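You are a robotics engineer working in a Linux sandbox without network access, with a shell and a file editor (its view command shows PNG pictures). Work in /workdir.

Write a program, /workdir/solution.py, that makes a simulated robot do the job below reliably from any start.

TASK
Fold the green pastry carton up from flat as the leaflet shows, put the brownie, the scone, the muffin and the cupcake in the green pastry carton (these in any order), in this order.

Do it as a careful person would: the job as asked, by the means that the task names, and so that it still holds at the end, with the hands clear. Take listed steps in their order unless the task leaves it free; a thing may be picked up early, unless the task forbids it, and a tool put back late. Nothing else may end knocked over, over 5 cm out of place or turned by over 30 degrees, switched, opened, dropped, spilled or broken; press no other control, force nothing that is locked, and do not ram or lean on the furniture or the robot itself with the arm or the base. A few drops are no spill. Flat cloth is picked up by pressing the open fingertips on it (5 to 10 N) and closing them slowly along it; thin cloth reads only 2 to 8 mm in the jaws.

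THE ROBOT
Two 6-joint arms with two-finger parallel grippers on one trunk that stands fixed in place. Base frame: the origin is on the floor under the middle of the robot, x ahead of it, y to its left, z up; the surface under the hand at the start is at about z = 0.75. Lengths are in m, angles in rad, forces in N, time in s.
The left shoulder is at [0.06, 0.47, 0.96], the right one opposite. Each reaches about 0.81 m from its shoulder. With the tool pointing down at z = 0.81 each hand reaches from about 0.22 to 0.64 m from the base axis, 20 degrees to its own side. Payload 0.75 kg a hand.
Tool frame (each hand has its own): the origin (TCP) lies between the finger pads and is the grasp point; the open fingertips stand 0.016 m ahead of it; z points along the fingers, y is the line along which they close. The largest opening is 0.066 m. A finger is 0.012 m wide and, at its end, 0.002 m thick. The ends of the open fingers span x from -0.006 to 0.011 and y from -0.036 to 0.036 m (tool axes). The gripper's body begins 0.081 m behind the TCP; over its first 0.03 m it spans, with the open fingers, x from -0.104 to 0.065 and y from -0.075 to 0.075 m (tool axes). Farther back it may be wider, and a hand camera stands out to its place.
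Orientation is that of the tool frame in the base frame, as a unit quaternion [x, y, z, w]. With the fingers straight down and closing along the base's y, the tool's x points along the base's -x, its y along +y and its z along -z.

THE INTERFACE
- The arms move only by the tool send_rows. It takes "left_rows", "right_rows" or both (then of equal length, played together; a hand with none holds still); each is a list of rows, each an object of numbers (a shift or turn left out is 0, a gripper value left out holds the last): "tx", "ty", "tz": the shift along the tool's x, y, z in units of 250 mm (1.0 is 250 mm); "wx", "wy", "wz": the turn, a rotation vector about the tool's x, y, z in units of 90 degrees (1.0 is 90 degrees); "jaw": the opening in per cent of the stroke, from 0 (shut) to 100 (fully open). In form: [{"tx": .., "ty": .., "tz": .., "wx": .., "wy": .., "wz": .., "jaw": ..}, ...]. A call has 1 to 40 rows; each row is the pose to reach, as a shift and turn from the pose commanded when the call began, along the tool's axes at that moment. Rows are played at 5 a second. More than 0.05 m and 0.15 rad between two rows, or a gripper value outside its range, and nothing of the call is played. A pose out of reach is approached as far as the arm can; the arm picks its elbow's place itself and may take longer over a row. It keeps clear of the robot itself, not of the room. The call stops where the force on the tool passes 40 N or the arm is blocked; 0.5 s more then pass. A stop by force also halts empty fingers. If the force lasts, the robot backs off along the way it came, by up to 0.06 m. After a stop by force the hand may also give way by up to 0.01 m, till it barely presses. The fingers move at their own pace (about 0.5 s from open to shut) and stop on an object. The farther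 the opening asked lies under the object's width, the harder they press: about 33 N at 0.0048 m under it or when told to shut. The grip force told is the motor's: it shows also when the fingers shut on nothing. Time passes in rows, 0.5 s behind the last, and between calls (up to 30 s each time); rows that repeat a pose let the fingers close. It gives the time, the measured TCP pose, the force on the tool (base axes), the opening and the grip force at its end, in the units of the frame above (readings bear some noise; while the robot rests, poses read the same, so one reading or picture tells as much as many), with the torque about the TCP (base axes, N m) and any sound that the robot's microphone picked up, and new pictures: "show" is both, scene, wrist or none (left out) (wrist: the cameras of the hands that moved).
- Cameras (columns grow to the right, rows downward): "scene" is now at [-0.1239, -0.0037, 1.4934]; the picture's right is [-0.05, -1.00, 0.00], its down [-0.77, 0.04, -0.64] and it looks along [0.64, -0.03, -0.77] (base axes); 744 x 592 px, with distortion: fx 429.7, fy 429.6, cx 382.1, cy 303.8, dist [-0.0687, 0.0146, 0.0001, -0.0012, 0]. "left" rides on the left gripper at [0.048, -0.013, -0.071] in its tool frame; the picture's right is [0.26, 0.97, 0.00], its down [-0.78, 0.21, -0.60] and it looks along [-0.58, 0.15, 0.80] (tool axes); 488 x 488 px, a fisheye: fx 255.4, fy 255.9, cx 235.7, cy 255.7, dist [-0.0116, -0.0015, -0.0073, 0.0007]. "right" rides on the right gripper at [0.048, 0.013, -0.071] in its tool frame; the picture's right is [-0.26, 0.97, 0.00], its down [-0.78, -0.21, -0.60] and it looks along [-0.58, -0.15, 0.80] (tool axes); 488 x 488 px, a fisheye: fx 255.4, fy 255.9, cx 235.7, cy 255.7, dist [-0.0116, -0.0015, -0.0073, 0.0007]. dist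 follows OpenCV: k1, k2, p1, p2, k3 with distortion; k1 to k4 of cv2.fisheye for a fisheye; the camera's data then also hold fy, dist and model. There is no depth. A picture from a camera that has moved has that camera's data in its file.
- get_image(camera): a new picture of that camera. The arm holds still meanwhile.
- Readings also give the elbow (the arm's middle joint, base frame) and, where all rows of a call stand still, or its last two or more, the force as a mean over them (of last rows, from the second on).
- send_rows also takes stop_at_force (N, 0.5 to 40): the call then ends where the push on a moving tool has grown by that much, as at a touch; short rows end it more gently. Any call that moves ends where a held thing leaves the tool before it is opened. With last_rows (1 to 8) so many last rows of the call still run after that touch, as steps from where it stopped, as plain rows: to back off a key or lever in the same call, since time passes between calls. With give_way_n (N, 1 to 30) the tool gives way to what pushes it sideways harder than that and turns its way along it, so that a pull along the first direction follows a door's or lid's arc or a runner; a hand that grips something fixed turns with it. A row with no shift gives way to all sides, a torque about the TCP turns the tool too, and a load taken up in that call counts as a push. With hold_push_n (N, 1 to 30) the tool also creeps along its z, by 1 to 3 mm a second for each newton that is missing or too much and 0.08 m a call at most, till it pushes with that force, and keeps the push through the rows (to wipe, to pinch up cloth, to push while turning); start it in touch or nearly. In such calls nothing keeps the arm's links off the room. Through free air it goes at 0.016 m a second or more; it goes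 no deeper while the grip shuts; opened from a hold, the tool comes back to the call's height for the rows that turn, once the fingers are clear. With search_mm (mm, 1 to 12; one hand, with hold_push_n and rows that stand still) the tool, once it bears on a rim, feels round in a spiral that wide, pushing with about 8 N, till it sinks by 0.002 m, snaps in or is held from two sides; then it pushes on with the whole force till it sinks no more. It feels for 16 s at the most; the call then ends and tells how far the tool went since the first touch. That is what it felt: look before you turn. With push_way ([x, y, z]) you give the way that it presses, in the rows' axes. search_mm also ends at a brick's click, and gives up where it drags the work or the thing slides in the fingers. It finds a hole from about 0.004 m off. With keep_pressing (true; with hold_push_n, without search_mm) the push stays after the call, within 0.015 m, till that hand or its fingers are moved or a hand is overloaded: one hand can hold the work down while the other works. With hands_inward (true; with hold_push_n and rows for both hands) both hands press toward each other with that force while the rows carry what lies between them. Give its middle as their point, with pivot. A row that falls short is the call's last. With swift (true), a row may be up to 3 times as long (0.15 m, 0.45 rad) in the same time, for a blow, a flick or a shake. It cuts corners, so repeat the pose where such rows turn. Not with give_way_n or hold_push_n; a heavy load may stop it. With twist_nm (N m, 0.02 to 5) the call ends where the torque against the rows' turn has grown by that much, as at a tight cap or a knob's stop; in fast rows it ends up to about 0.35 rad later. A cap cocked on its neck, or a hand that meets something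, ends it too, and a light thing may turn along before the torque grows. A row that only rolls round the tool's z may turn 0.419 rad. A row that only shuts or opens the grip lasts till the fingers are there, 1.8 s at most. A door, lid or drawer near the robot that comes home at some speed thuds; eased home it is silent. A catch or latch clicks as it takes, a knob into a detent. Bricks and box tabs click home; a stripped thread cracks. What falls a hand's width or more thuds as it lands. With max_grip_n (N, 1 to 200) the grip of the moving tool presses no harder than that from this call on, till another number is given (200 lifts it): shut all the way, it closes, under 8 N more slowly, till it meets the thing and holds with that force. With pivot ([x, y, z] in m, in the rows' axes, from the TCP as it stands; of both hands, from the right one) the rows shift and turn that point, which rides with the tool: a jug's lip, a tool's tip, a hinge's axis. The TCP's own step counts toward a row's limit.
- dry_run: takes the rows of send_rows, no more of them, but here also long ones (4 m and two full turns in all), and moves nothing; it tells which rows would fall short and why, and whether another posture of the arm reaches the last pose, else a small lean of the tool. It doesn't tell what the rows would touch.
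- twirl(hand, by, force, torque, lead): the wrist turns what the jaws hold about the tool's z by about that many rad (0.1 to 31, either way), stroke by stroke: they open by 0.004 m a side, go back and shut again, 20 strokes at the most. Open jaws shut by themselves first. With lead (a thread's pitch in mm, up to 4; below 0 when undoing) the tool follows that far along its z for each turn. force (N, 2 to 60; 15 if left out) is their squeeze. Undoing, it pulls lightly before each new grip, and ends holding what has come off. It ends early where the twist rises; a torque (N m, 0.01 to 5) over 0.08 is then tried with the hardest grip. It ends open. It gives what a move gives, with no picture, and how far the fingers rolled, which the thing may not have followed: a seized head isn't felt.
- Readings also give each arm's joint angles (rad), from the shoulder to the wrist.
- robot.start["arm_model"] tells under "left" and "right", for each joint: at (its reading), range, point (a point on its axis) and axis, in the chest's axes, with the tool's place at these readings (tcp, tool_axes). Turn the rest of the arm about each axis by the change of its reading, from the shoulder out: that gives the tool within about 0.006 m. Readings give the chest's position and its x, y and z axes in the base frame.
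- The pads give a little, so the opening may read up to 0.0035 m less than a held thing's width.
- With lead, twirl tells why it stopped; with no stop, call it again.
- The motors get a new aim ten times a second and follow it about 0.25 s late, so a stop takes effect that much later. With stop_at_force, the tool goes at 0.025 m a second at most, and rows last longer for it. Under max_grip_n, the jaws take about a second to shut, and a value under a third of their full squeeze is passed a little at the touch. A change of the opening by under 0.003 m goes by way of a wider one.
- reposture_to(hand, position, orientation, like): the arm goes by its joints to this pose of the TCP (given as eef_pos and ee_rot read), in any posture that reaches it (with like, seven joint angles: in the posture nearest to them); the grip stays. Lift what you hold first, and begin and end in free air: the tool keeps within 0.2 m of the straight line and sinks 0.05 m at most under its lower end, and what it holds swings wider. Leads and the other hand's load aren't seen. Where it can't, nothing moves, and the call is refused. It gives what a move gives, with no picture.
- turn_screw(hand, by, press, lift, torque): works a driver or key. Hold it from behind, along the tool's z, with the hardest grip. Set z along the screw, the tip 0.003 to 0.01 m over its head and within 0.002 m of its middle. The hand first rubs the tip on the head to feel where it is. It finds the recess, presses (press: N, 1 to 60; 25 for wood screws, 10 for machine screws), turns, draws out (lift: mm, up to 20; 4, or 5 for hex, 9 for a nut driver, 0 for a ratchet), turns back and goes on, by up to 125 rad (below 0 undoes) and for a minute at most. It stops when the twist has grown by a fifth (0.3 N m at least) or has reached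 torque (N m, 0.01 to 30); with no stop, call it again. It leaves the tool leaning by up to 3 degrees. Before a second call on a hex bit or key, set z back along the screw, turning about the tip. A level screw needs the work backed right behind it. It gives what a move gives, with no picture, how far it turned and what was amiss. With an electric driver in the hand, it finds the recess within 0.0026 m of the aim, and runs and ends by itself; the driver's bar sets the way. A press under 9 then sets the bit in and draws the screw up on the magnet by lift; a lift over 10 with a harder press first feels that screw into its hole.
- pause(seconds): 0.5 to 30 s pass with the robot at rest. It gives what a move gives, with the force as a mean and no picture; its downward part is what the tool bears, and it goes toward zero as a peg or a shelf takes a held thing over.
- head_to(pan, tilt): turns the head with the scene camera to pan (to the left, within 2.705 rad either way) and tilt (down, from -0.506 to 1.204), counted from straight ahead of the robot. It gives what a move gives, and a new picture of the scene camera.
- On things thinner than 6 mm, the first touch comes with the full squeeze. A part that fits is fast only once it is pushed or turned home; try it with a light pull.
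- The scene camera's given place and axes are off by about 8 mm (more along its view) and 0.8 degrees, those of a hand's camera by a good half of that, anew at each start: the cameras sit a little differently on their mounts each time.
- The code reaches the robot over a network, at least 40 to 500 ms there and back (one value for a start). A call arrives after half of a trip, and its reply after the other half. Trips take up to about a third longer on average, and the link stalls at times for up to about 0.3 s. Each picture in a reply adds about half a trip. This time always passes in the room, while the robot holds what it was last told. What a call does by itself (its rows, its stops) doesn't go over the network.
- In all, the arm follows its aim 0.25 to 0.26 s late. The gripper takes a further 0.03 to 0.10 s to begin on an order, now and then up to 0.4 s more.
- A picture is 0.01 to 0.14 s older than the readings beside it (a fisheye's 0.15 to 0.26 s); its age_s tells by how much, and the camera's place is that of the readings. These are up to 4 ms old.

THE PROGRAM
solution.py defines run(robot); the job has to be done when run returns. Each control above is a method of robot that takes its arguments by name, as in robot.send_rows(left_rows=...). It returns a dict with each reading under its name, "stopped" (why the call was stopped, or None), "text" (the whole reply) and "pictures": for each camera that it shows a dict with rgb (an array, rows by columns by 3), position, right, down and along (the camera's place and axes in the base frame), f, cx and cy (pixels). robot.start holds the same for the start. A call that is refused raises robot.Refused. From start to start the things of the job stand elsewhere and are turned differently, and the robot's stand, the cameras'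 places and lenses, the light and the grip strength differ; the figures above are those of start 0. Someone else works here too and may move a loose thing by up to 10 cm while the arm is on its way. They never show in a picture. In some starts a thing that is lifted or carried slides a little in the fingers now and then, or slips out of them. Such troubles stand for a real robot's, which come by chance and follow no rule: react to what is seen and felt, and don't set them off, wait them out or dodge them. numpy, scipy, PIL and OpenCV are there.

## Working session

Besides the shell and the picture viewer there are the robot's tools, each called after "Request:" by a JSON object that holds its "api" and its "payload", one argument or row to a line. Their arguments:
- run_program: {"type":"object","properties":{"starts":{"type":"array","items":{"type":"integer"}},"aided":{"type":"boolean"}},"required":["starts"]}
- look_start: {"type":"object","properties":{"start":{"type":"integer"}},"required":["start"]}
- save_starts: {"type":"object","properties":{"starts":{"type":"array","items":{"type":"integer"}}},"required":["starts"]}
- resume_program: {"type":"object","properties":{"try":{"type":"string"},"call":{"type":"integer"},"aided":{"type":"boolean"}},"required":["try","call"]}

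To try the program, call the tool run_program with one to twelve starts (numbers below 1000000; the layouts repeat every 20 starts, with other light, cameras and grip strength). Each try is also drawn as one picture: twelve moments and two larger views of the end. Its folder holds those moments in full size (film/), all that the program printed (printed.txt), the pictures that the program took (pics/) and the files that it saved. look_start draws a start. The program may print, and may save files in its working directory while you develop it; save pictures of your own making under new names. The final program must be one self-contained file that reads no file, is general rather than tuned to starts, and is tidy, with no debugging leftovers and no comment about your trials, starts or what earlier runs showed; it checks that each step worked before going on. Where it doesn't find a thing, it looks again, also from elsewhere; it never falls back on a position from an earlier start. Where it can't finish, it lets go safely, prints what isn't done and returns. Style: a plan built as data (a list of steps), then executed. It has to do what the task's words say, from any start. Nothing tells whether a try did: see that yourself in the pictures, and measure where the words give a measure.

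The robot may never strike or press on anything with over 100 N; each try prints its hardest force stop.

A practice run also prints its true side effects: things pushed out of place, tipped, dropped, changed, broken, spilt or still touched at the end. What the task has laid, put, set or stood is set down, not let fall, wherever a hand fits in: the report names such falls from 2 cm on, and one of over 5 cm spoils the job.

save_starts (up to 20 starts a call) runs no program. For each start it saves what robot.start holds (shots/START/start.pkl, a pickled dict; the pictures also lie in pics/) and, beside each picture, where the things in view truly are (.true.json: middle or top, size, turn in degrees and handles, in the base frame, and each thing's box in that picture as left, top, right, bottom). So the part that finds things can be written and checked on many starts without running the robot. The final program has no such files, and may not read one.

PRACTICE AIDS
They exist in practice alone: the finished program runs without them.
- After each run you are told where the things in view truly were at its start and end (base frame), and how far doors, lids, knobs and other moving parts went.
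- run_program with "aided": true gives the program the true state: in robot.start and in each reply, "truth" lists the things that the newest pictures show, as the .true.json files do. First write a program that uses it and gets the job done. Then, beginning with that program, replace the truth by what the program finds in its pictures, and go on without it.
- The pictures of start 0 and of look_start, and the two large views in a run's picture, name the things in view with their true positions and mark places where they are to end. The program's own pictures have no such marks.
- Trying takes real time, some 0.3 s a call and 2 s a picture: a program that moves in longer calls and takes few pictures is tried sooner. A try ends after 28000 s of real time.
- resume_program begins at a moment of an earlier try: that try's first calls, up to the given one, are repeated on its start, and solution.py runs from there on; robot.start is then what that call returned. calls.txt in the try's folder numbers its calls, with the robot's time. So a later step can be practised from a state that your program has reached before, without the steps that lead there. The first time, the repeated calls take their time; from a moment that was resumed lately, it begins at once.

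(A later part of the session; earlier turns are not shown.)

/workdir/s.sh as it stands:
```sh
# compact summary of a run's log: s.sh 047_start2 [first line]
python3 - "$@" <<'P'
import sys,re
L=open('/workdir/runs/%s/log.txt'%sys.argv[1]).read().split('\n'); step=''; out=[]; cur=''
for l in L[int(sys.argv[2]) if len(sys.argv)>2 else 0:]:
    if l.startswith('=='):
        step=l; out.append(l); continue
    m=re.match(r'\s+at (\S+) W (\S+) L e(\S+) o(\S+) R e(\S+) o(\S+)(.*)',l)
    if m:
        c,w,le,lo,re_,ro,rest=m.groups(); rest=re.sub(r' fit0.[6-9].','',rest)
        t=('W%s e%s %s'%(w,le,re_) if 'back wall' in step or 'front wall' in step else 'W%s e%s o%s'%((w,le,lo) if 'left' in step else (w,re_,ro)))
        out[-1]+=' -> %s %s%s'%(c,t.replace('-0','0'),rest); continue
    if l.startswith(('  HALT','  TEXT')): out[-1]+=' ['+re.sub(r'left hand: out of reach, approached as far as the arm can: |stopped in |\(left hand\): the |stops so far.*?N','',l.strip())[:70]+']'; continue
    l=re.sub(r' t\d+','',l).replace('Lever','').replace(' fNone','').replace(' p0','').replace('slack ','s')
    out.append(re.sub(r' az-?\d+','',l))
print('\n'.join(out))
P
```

```bash
cd /workdir; sh s.sh 066_start31 | cut -c1-210 | tail -n +5
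```

```text
== raise the back wall #13 t32 real 50 -> 315,279,-24 W0/0 e-1/0 1/0
 #14 Drag(287,279,-24 ) s57 -> 286,278,-23 W0/0 e1/2 1/0
 #18 (77,98 gap5 a1 r40) s-8 -> 286,279,-23 W0/0 e2/2 1/0
 #24 (77,98 gap5 a2 r40) s-8 -> 292,268,-18 W0/0 e16/0 0/0
 #31 Drag(284,268,-18 ) s53 -> 279,268,-18 W0/0 e16/0 0/0
 #35 (61,121 gap21 a8 r35 p14) s6 -> 279,271,-18 W14/0 e18/0 0/0
 #43 Drag(307,271,-18 ) s43 [HALT row 7 force on the tool passed i] -> 279,269,-18 W14/0 e17/0 0/0
 #50 Drag(307,269,-18 ) s43 [HALT row 8 force on the tool passed i] -> 290,266,-18 W13/0 e16/0 0/0 OFF-1,2
 #57 Drag(306,266,-18 ) s53 -> 304,265,-18 W12/0 e14/2 1/0
 #61 (61,0 gap21 a12 r37 p14) s13 -> 303,266,-18 W32/0 e21/2 0/1 fit0.58
 #70 Drag(315,266,-18 ) s57 -> 317,264,-18 W34/0 e19/2 -1/0
 #74 (61,0 gap27 a34 r34 f135 p14) s10 -> 294,271,-17 W50/0 e19/2 0/0 fit0.56
 #82 Carry(314,271,0 1) s44 -> 303,263,-2 W51/0 e21/2 0/-1
 #87 (61,0 gap35 a51 r34 f151) s8 -> 288,263,0 W64/0 e10/2 0/4
 #96 Carry(320,263,0 1) s58 -> 316,258,0 W64/0 e10/2 -1/0
 #101 (61,0 gap44 a64 r34 f162) s15 -> 308,259,0 W80/0 e-3/2 -8/0
 #110 (61,0 gap45 a80 r34 f164) s5 -> 304,259,0 W86/0 e-3/2 -8/-1
== raise the front wall #119 t318 real 410 -> 302,258,0 W86/0 e-1/0 -8/0
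 #120 Carry(358,262,0 1) s60 -> 357,260,0 W86/0 e1/1 -8/0
 #125 (-77,98 gap5 a1 r40) s30 -> 360,262,2 W86/0 e0/17 -8/0
 #132 (-61,120 gap21 a9 r35) s32 -> 360,263,3 W86/21 e-1/18 -8/1
 #140 (-61,0 gap23 a21 r37) s24 -> 362,262,2 W85/34 e-2/19 -8/1
 #148 (-61,0 gap27 a34 r34 f135) s9 [HALT row 6 force on the tool passed i] -> 368,260,2 W85/47 e-1/19 -8/1
 #157 Carry(336,260,0 -1) s48 -> 362,257,1 W86/48 e-1/18 -8/0
 #162 (-61,0 gap34 a48 r34 f147) s3 -> 370,257,-0 W86/71 e-1/8 -8/-1
 #171 Carry(322,261,0 -1) s57 -> 325,260,0 W85/71 e-1/9 -8/-1
 #176 (-61,0 gap45 a71 r34 f162) s28 -> 331,260,1 W85/82 e-2/-3 -8/-9
 #185 (-61,0 gap45 a82 r34 f164) s21 -> 334,259,1 W85/85 e-1/-16 -8/-16
== fold in the left back ear #193 t501 real 661 -> 334,260,1 W84/85 e-3/-16 o2/-3/1
 #194 EarSweep s4 [HALT row 1 force on the tool passed i] -> 342,241,-4 W74/85 e77/-17 o2/-2/-1
== fold in the left front ear #203 t524 real 690
 #203 EarSweep s29 -> 339,234,-4 W73/76 e77/76 o0/0/0
== fold in the right back ear #209 t545 real 714 -> 343,233,-4 W70/75 e-8/-13 o1/-1/0 OFF-2,0
 #210 Carry(303,261,0 1) s7 -> 307,259,0 W87/75 e-9/-13 o1/-1/0
 #215 EarSweep s29 -> 309,262,0 W68/75 e76/-13 o1/-1/0 OFF-2,0
== fold in the right front ear #221 t585 real 765
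 #221 Carry(349,262,0 1) s40 -> 349,260,-0 W86/75 e76/-13 o1/-1/0
 #226 EarSweep s31 [HALT row 12 held thing left the tool;] -> 349,266,-7 W86/79 e75/75 o1/-2/-1
== crease the right inner wall #234 t622 real 812
 #234 (0,-148 gap21 a-3 r36) s23 [HALT row 3 held thing left the tool;] -> 349,269,-7 W86/79 e76/71 o0/-1/0
 #242 (0,-148 gap21 a0 r36) s25 [HALT row 3 held thing left the tool;] -> 348,276,-8 W86/79 e76/69 o0/-2/0
 #250 (0,-148 gap21 a-2 r36) s32 [HALT row 20 held thing left the tool;] -> 348,279,-8 W86/79 e76/68 o0/-1/1
 #257 (0,-148 gap21 a0 r36) s36 [HALT row 1 held thing left the tool;] -> 357,287,-12 W86/80 e76/65 o0/1/9
 #267 (0,-148 gap21 a10 r36) s45 -> 362,292,-14 W86/80 e76/64 o-2/3/32
 #275 Carry(362,292,0 -1) s35 -> 363,291,0 W87/85 e76/65 o-2/2/34
 #280 (0,-148 gap27 a35 r18) s55 -> 368,303,1 W86/84 e74/57 o-2/36/34
 #289 (0,-148 gap27 a70 r18) s55 -> 371,308,2 W85/83 e72/64 o1/46/43
== raise the right end wall #298 t775 real 1135
 #298 (0,-101 gap10 a1 r46 p14) s27 -> 371,312,1 W79/79 e75/73 o23/49/34
 #306 (0,-101 gap20 a23 r42 f118 p14) s23 [HALT row 6 held thing left the tool;] -> 373,333,-0 W77/77 e75/73 o48/40/36
 #316 (0,-101 gap31 a48 r42 f118 p14) s33 -> 373,336,-1 W68/71 e79/81 o63/30/45
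== crease the left inner wall #324 t840 real 1271 -> 369,337,-1 W69/69 e75/74 o0/0/1 OFF3,-1
 #325 Carry(353,253,0 -1) s55 -> 354,252,0 W71/85 e75/74 o1/-1/0
 #330 (0,148 gap21 a-1 r36) s34 [HALT row 2 force on the tool passed i] -> 356,237,-2 W76/84 e77/71 o1/6/10
 #340 (0,148 gap21 a16 r26) s49 [HALT row 3 held thing left the tool;] -> 358,220,-1 W81/84 e77/71 o-1/0/31
 #350 (0,148 gap21 a31 r26) s56 [HALT row 3 held thing left the tool;] -> 360,212,-1 W83/84 e78/70 o-1/1/42
 #359 (0,148 gap27 a42 r18) s58 -> 361,210,-1 W83/83 e78/73 o1/48/45
== raise the left end wall #367 t938 real 1477
 #367 (0,101 gap10 a1 r46 p-14) s48 -> 362,210,-1 W83/83 e77/75 o23/50/41
 #375 (0,101 gap20 a23 r42 f118 p-14) s48 -> 362,208,-1 W71/67 e80/80 o61/41/39
== stand the back wall upright #384 t983 real 1571
 #384 Carry(314,208,0 -1) s46 -> 314,209,0 W72/86 e83/80 80/83
 #389 (61,0 gap22 a72 r6 f91) s32 -> 310,210,0 W86/85 e83/80 80/83
== stand the front wall upright #396 t1012 real 1629
== roll the left end over and lock it #396 t1012 real 1629
 #396 RollOver s56 [TEXT #408 ['heard: click, click']] -> 310,209,-0 W85/86 e84/84 o88/89/84
== roll the right end over and lock it #410 t1039 real 1687 -> 312,210,-0 W86/86 e80/83 o58/33/39
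 #411 RollOver s36 [TEXT #430 ['heard: click, click']] -> 315,215,-0 W86/87 e84/84 o88/86/81 OFF-2,0 C-1=180
== slide the carton up to the platter #432 t1079 real 1771
 #434 find_pastries [] carton 315,215,-0 cupcake [  71. -230.] true [  68. -231.] foot4 tilt0; muffin [ -23. -226.] true [ -22. -226.] foot4 tilt0; scone [ -25. -317.] true [ -27. -316.] foot4 tilt0; brownie [ 
 #435 Carry(284,155,0 1) s47 -> 286,155,-0 W89/87 e84/84 o88/88/82 OFF-4,1
== put the cupcake in the carton #440 t1104 real 1820
 #441 find_close left 1.8 cupcake [ 100. -171.] true [  97. -171.] foot4 tilt0
 #442 find_close left 3.6 cupcake [  99. -168.] true [  97. -171.] foot4 tilt0
 #443 find_close left 4.1 cupcake [ 100. -172.] true [  97. -171.] foot4 tilt0
 #444 find_close left 3.6 cupcake [  99. -168.] true [  97. -171.] foot4 tilt0
 #445 find_close left 3.6 cupcake [ 100. -172.] true [  97. -171.] foot4 tilt0 [HALT the pastry does not stay under the hand]
 #449 find_pastries [] carton 286,155,-0 cupcake [ 102. -170.] true [  97. -171.] foot4 tilt0; muffin [   7. -166.] true [   7. -166.] foot4 tilt0; scone [   5. -257.] true [   2. -256.] foot4 tilt0; brownie [ 
 #450 find_close left 2.9 cupcake [  99. -168.] true [  97. -171.] foot4 tilt0
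 #451 find_close left 3.8 cupcake [ 101. -172.] true [  97. -171.] foot4 tilt0
 #452 find_close left 3.8 cupcake [  99. -168.] true [  97. -171.] foot4 tilt0
 #453 find_close left 3.8 cupcake [ 101. -172.] true [  97. -171.] foot4 tilt0
 #454 find_close left 3.6 cupcake [ 100. -168.] true [  97. -171.] foot4 tilt0 [HALT the pastry does not stay under the hand]
 #458 find_pastries [] carton 286,155,-0 cupcake [ 102. -169.] true [  97. -171.] foot4 tilt0; muffin [   7. -166.] true [   7. -166.] foot4 tilt0; scone [   5. -256.] true [   2. -256.] foot4 tilt0; brownie [ 
 #459 find_close left 3.6 cupcake [ 101. -172.] true [  97. -171.] foot4 tilt0
 #460 find_close left 4.3 cupcake [  99. -168.] true [  97. -171.] foot4 tilt0
 #461 find_close left 2.7 cupcake [ 100. -171.] true [  97. -171.] foot4 tilt0
 #462 find_close left 2.7 cupcake [  99. -168.] true [  97. -171.] foot4 tilt0
 #463 find_close left 3.6 cupcake [ 100. -172.] true [  97. -171.] foot4 tilt0 [HALT the pastry does not stay under the hand]
 #467 find_pastries [] carton 286,155,-0 cupcake [ 102. -170.] true [  97. -171.] foot4 tilt0; muffin [   7. -166.] true [   7. -166.] foot4 tilt0; scone [   5. -257.] true [   2. -256.] foot4 tilt0; brownie [ 
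 #468 find_close left 2.9 cupcake [  99. -168.] true [  97. -171.] foot4 tilt0
 #469 find_close left 3.8 cupcake [ 101. -172.] true [  97. -171.] foot4 tilt0
 #470 find_close left 3.6 cupcake [ 100. -168.] true [  97. -171.] foot4 tilt0
 #471 find_close left 3.6 cupcake [ 101. -172.] true [  97. -171.] foot4 tilt0
 #472 find_close left 3.8 cupcake [  99. -168.] true [  97. -171.] foot4 tilt0 [HALT the pastry does not stay under the hand]
 #476 find_pastries [] carton 286,155,-0 cupcake [ 102. -169.] true [  97. -171.] foot4 tilt0; muffin [   7. -166.] true [   7. -166.] foot4 tilt0; scone [   5. -256.] true [   2. -256.] foot4 tilt0; brownie [ 
 #477 find_close left 3.6 cupcake [ 101. -172.] true [  97. -171.] foot4 tilt0
 #478 find_close left 4.3 cupcake [  99. -168.] true [  97. -171.] foot4 tilt0
 #479 find_close left 2.7 cupcake [ 100. -171.] true [  97. -171.] foot4 tilt0
 #480 find_close left 2.7 cupcake [  99. -168.] true [  97. -171.] foot4 tilt0
 #481 find_close left 3.6 cupcake [ 100. -172.] true [  97. -171.] foot4 tilt0 [HALT the pastry does not stay under the hand]
 #485 find_pastries [] carton 286,155,-0 cupcake [ 102. -170.] true [  97. -171.] foot4 tilt0; muffin [   7. -166.] true [   7. -166.] foot4 tilt0; scone [   5. -257.] true [   2. -256.] foot4 tilt0; brownie [ 
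 #486 find_close left 2.9 cupcake [  99. -168.] true [  97. -171.] foot4 tilt0
 #487 find_close left 3.8 cupcake [ 101. -172.] true [  97. -171.] foot4 tilt0
 #488 find_close left 4.3 cupcake [  99. -168.] true [  97. -171.] foot4 tilt0
 #489 find_close left 4.1 cupcake [ 100. -172.] true [  97. -171.] foot4 tilt0
 #490 find_close left 3.6 cupcake [  99. -168.] true [  97. -171.] foot4 tilt0 [HALT the pastry does not stay under the hand]
 #494 find_pastries [] carton 286,155,-0 cupcake [ 102. -170.] true [  97. -171.] foot4 tilt0; muffin [   7. -166.] true [   7. -166.] foot4 tilt0; scone [   5. -257.] true [   2. -256.] foot4 tilt0; brownie [ 
FAILED Unfinished('the cupcake cannot be brought there')
end #494 real 2160
```

```bash
cd /workdir; cat src/f_xpack.py; cat src/d_xpastry.py
```

```text
# ---------------------------------------------------------------- packing

PLACES = (vec(-24, -42, 0), vec(29, -42, 0), vec(-24, 42, 0), vec(29, 42, 0))
LEANS, GOOD_MARGIN, HOVER = (0, 8, 16, 23, 30), 7, 68
RELEASE_GAP, PASTRY_GRIP = 54, 7

Hold = namedtuple("Hold", "margin yaw")
Transfer = namedtuple("Transfer", "merit side lean pick place put")


def clearance(points, carton, pastries):
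    """How far each set of points keeps from the carton's walls and from the pastries."""
    u, v, z = np.moveaxis(np.abs(carton.from_base(points)), -1, 0)
    beyond_u, beyond_v = u - WALL_HINGE, v - OUTER_HINGE + TOP / 2
    aside = np.abs(np.maximum(beyond_u, beyond_v)) - np.where(beyond_u > beyond_v, 1, 3)
    gaps = [np.maximum(aside, z - WALL - 1)]
    for pastry in pastries:
        away = np.linalg.norm((points - pastry.frame.origin)[..., :2], axis=-1)
        gaps.append(np.maximum(away - 22.5, z - pastry.foot - pastry.height))
    return np.min(gaps, (0, -1))


def opening_for(pastry):
    return RELEASE_GAP if pastry.inside else STROKE


def best_hold(arm, pastry, lean, carton, others, back, setting):
    """The turn of the hand in which it has the most room about a pastry, to take it or to set it down."""
    frame = pastry.ground
    yaws = carton.yaw + np.arange(-180, 180, 10) if setting or not pastry.square else pastry.frame.yaw + np.arange(0, 360, 90)
    ways = [pastry.grasp(yaw, lean) for yaw in yaws]
    hand = hand_points(opening_for(pastry))
    points = np.array([way.place + hand @ way.axes.T for way in ways])
    if setting:
        points = np.concatenate([points, [pastry.points() @ turn(UP, yaw).T for yaw in yaws]], 1)
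    points = frame.to_base(points)
    behind = np.maximum(back + 16 - points[..., 0], points[..., 2] - TABLE - 76).min(1)
    margins = np.minimum(np.minimum(clearance(points, carton, others), behind), GOOD_MARGIN + 2)
    margins -= 0.004 * np.abs(wrap(yaws + 45 * SIDE[arm.side]))
    best = Hold(-100, 0)
    for index in np.argsort(-margins):
        if margins[index] <= best.margin:
            break
        best = max(best, Hold(min(margins[index], arm.leeway(frame, ways[index]) / 2), yaws[index]))
    return best


def set_at(pastry, carton, place):
    return replace(pastry, frame=carton.moved(*place[:2]), foot=CARD)


def best_transfers(arms, pastry, places, carton, others, back, favour=None):
    """For each place in the carton, the arm, lean and turns with which a pastry is best brought there."""
    picks = {(side, lean): best_hold(arms[side], pastry, lean, carton, others, back, False)
             for side in arms for lean in LEANS}
    transfers = []
    for place in places:
        best = Transfer(-200, None, 0, None, place, None)
        for (side, lean), pick in picks.items():
            bonus = 0.7 * (favour == side) - 0.03 * lean
            if min(pick.margin, GOOD_MARGIN) + bonus > best.merit:
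                put = best_hold(arms[side], set_at(pastry, carton, place), lean, carton, others, back, True)
                merit = min(pick.margin, put.margin, GOOD_MARGIN) + bonus
                if merit > best.merit:
                    best = Transfer(merit, side, lean, pick, place, put)
        transfers.append(best)
    return transfers


def plan_packing(arms, waiting, placed, carton, back, favour=None):
    """Shares the free places out among the waiting pastries. Returns their transfers, in their order."""
    def free(place):
        return min([np.linalg.norm(carton.from_base(other.frame.origin) - place) for other in placed], default=100)

    places = sorted(PLACES, key=free)[-len(waiting):]
    table = []
    for index, pastry in enumerate(waiting):
        others = placed + waiting[index + 1:]
        table.append([best_transfers(arms, pastry, [place], carton, others + [
            set_at(waiting[0], carton, other) for other in places if index and other is not place], back, favour)[0]
            for place in places])
    options = [[row[column] for row, column in zip(table, order)] for order in itertools.permutations(range(len(places)))]
    return max(options, key=lambda option: sum(min(one.merit, 3) * 4 + one.merit for one in option))


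def carrying_height(pastry, target, others):
    """How high the foot of a pastry is carried, to clear the walls and the pastries on its way."""
    line = np.linspace(pastry.frame.origin, target.frame.origin, 20)
    return 11 + max([WALL + 1] + [other.foot + other.height for other in others
                                  if np.linalg.norm(line - other.frame.origin, axis=1).min() < 56])


def hover(arm, pastry, yaw, lean):
    """Brings the open hand over a pastry, and takes a picture."""
    way = pastry.grasp(yaw, lean, opening_for(pastry))
    arm.hurry(pastry.ground, way._replace(place=vec(*way.place[:2], HOVER)), hold=2, show="wrist", grip=FULL_GRIP)


def take(arm, pastry, yaw, lean, lift):
    frame, low = pastry.ground, pastry.grasp(yaw, lean)
    arm.move(frame, vec(*low.place[:2], HOVER), low.axes, opening_for(pastry), step=10)
    arm.move(frame, vec(*low.place[:2], pastry.foot + pastry.height + 4), step=12, hold=1)
    arm.move(frame, low.place, step=9, hold=1, learn=False)
    if arm.pose(frame)[0][2] > low.place[2] + 9:
        raise Halt("a finger has come down on something")
    arm.follow(frame, [low._replace(gap=0)] * 6, grip=PASTRY_GRIP)
    arm.holding = True
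    check_hold(arm)
    arm.move(frame, low.place + UP * lift, step=12, learn=False)
    check_hold(arm)


def check_hold(arm):
    if arm.width < 24:
        arm.holding = False
        raise Halt("the jaws are empty")


def set_down(arm, pastry, yaw, lean, insist=False):
    """Lowers the held pastry to its place and opens. Where it meets something on the way, lifts it again instead."""
    frame, low, high = pastry.ground, pastry.grasp(yaw, lean, lift=-1.5), arm.goal(pastry.ground)[0][2]
    arm.move(frame, vec(*low.place[:2], high), low.axes, step=8, learn=False)
    borne = []
    for lift in (47, 33, 20, 9, 0):
        arm.move(frame, low.place + UP * lift, step=7, hold=1, learn=not borne)
        check_hold(arm)
        borne.append(vec(arm.pose(frame)[0][2] - lift, arm.force[2]))
        if lift and not insist and np.all(borne[-1] - borne[0] > (3.5, 3)):
            arm.move(frame, vec(*low.place[:2], high), step=12, learn=False)
            return False
    release(arm)
    return True


def release(arm):
    """Opens a little where the hand stands, and rises."""
    place, axes = arm.pose(BASE)
    aim = arm.goal(BASE)[0]
    gap, arm.holding = min(STROKE, max(arm.width + 11, RELEASE_GAP - 4)), False
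    arm.follow(BASE, [Way(aim, axes, gap)] * 4)
    arm.move(BASE, vec(*aim[:2], max(HOVER, place[2])), step=11, hold=2, show="wrist", learn=False)

# ---------------------------------------------------------------- pastries

PLATTER_FLOOR = 4.0


@dataclass
class Pastry:
    """Its coloured crown as rings of (height, radius), the ranges of its red and blue tint, and how it is held:
    the heights of the fingertips and of the middle of the hold above its foot."""

    name: str
    crown: tuple
    red: tuple
    blue: tuple
    tips: float
    middle: float
    square: bool = False
    frame: Frame = None
    foot: float = PLATTER_FLOOR

    @property
    def height(self):
        return self.crown[-1][0]

    @property
    def dark(self):
        return self.red[0] < 0.1

    @property
    def inside(self):
        return self.foot == CARD

    @property
    def ground(self):
        """A frame under it with the base's axes."""
        return Frame(self.frame.x, self.frame.y)

    def points(self):
        """Points round its crown, above the middle of its foot."""
        azimuths = range(45, 360, 90) if self.square else range(0, 360, 20)
        return np.array([radius * heading(azimuth) + UP * z for z, radius in self.crown for azimuth in azimuths])

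    def hull(self):
        return np.array([24 * heading(azimuth) + UP * z for z in (0, self.height - 6) for azimuth in range(0, 360, 30)])

    def grasp(self, yaw, lean, gap=None, lift=0.0):
        """The way of a hand that holds it, leaning toward its camera's side."""
        axes = turn(UP, yaw) @ turn(EY, -lean) @ DOWN
        return Way(UP * (self.foot + self.middle + lift) + axes[:, 2] * (self.middle - self.tips) / cos(lean), axes, gap)


PASTRIES = (
    Pastry("cupcake", ((33, 19.5), (42, 17), (51, 5)), (0.2, 0.6), (0.03, 0.35), 16, 28),
    Pastry("muffin", ((27, 20.5), (31, 22), (38, 17), (45, 6)), (0.06, 0.42), (-0.19, 0.04), 17, 29),
    Pastry("scone", ((17, 22), (26, 20), (32, 10)), (0.12, 0.45), (-0.55, -0.14), 9, 17),
    Pastry("brownie", ((4, 27.5), (26, 27.5)), (0.04, 0.26), (-0.12, 0.045), 8, 15, square=True),
)


def tints(view, cues, around):
    """How red and how blue each pixel is against the grey of the table near a frame, and how bright."""
    levels = np.log(cv2.GaussianBlur(view.rgb.astype(np.float32), (0, 0), 0.8) + 15)
    image = np.dstack([levels[..., 0] - levels[..., 1], levels[..., 2] - levels[..., 1], levels[..., 1]])
    values, pixels = table_map(view, image, Frame(around.x, around.y), (110, 400), 5, 0)
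    grey = values[cues.seen(view, pixels) & (np.abs(values[..., 0]) < 0.14) & (values[..., 2] < 5.45)]
    return image - np.float32([*np.median(grey[:, :2], 0), 0]) if len(grey) > 50 else image


Spot = namedtuple("Spot", "frame score red")


def spot(view, cues, image, pastry, around, reach, allowed=None):
    """Where near a frame the pastry's outline best encloses its colour, how well (up to 1), and how red it is."""
    level = pastry.foot + pastry.crown[1][0]
    for cell, span, turns in ((2.5, np.broadcast_to(reach, 2), (0, 30, 60)), (1.0, (8, 8), range(0, 90, 4))):
        half, grid = 45 if cell < 2 else 55, Frame(around.x, around.y)
        values, pixels = table_map(view, image, grid, (half + span[0], half + span[1]), cell, level)
        red, blue, light = np.moveaxis(values, -1, 0)
        vote = np.clip(np.min([red - pastry.red[0], pastry.red[1] - red, blue - pastry.blue[0], pastry.blue[1] - blue],
                              0) / 0.025, -1, 1)
        if pastry.dark:
            vote = np.where(light > 4.95, -1, np.where(red > -0.08, np.maximum(vote, -0.3), vote))
        vote = np.where(cues.seen(view, pixels), vote, -0.3).astype(np.float32)
        camera, best = grid.from_base(view.place), None
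        for yaw in turns if pastry.square else (0,):
            points = pastry.points() @ turn(UP, yaw).T + UP * pastry.foot
            flat = camera[:2] + (points[:, :2] - camera[:2]) * (camera[2] - level) / (camera[2] - points[:, 2:])
            inside = np.zeros((int(2 * half / cell) + 1,) * 2, np.uint8)
            cv2.fillConvexPoly(inside, cv2.convexHull(np.int32((flat[:, ::-1] + half) / cell * 16)), 1, shift=4)
            ring = cv2.dilate(inside, np.ones((3, 3), np.uint8), iterations=round(5 / cell)) - inside
            template = np.float32(inside / inside.sum() - ring / ring.sum()) / 2
            scores = cv2.GaussianBlur(cv2.matchTemplate(vote, template, cv2.TM_CCORR), (0, 0), 1.2 / cell)
            if allowed and cell > 2:
                x, y = np.mgrid[:scores.shape[0], :scores.shape[1]] * cell
                scores[~allowed(grid.x + x - span[0], grid.y + y - span[1])] = -1
            _, score, _, (column, row) = cv2.minMaxLoc(scores)
            if best is None or score > best.score:
                under = red[row:row + len(inside), column:column + len(inside)][inside > 0]
                best = Spot(grid.moved(row * cell - span[0], column * cell - span[1], yaw), score, np.percentile(under, 70))
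        around = best.frame
    return best


def spot_all(view, cues, pastries, room):
    """The four pastries in a picture of the whole table. Of the two dark ones, the muffin is the rounder and redder."""
    middle = Frame(room.back - 100, room.left - 520)
    image, found = tints(view, cues, middle), {}

    def clear_of(others):
        return lambda x, y: np.all([np.hypot(x - other.frame.x, y - other.frame.y) > 32 for other in others] + [x > 0], 0)

    for pastry in sorted(pastries, key=lambda one: one.dark):
        found[pastry.name] = spot(view, cues, image, pastry, middle, (150, 520), clear_of(found.values()))
    first, second = [pastry for pastry in pastries if pastry.dark]
    swapped = {one.name: spot(view, cues, image, one, found[other.name].frame, 15)
               for one, other in ((first, second), (second, first))}

    def merit(spots):
        return spots["muffin"].score + spots["brownie"].score + 2 * (spots["muffin"].red - spots["brownie"].red)

    return {**found, **swapped} if merit(swapped) > merit(found) else found
```

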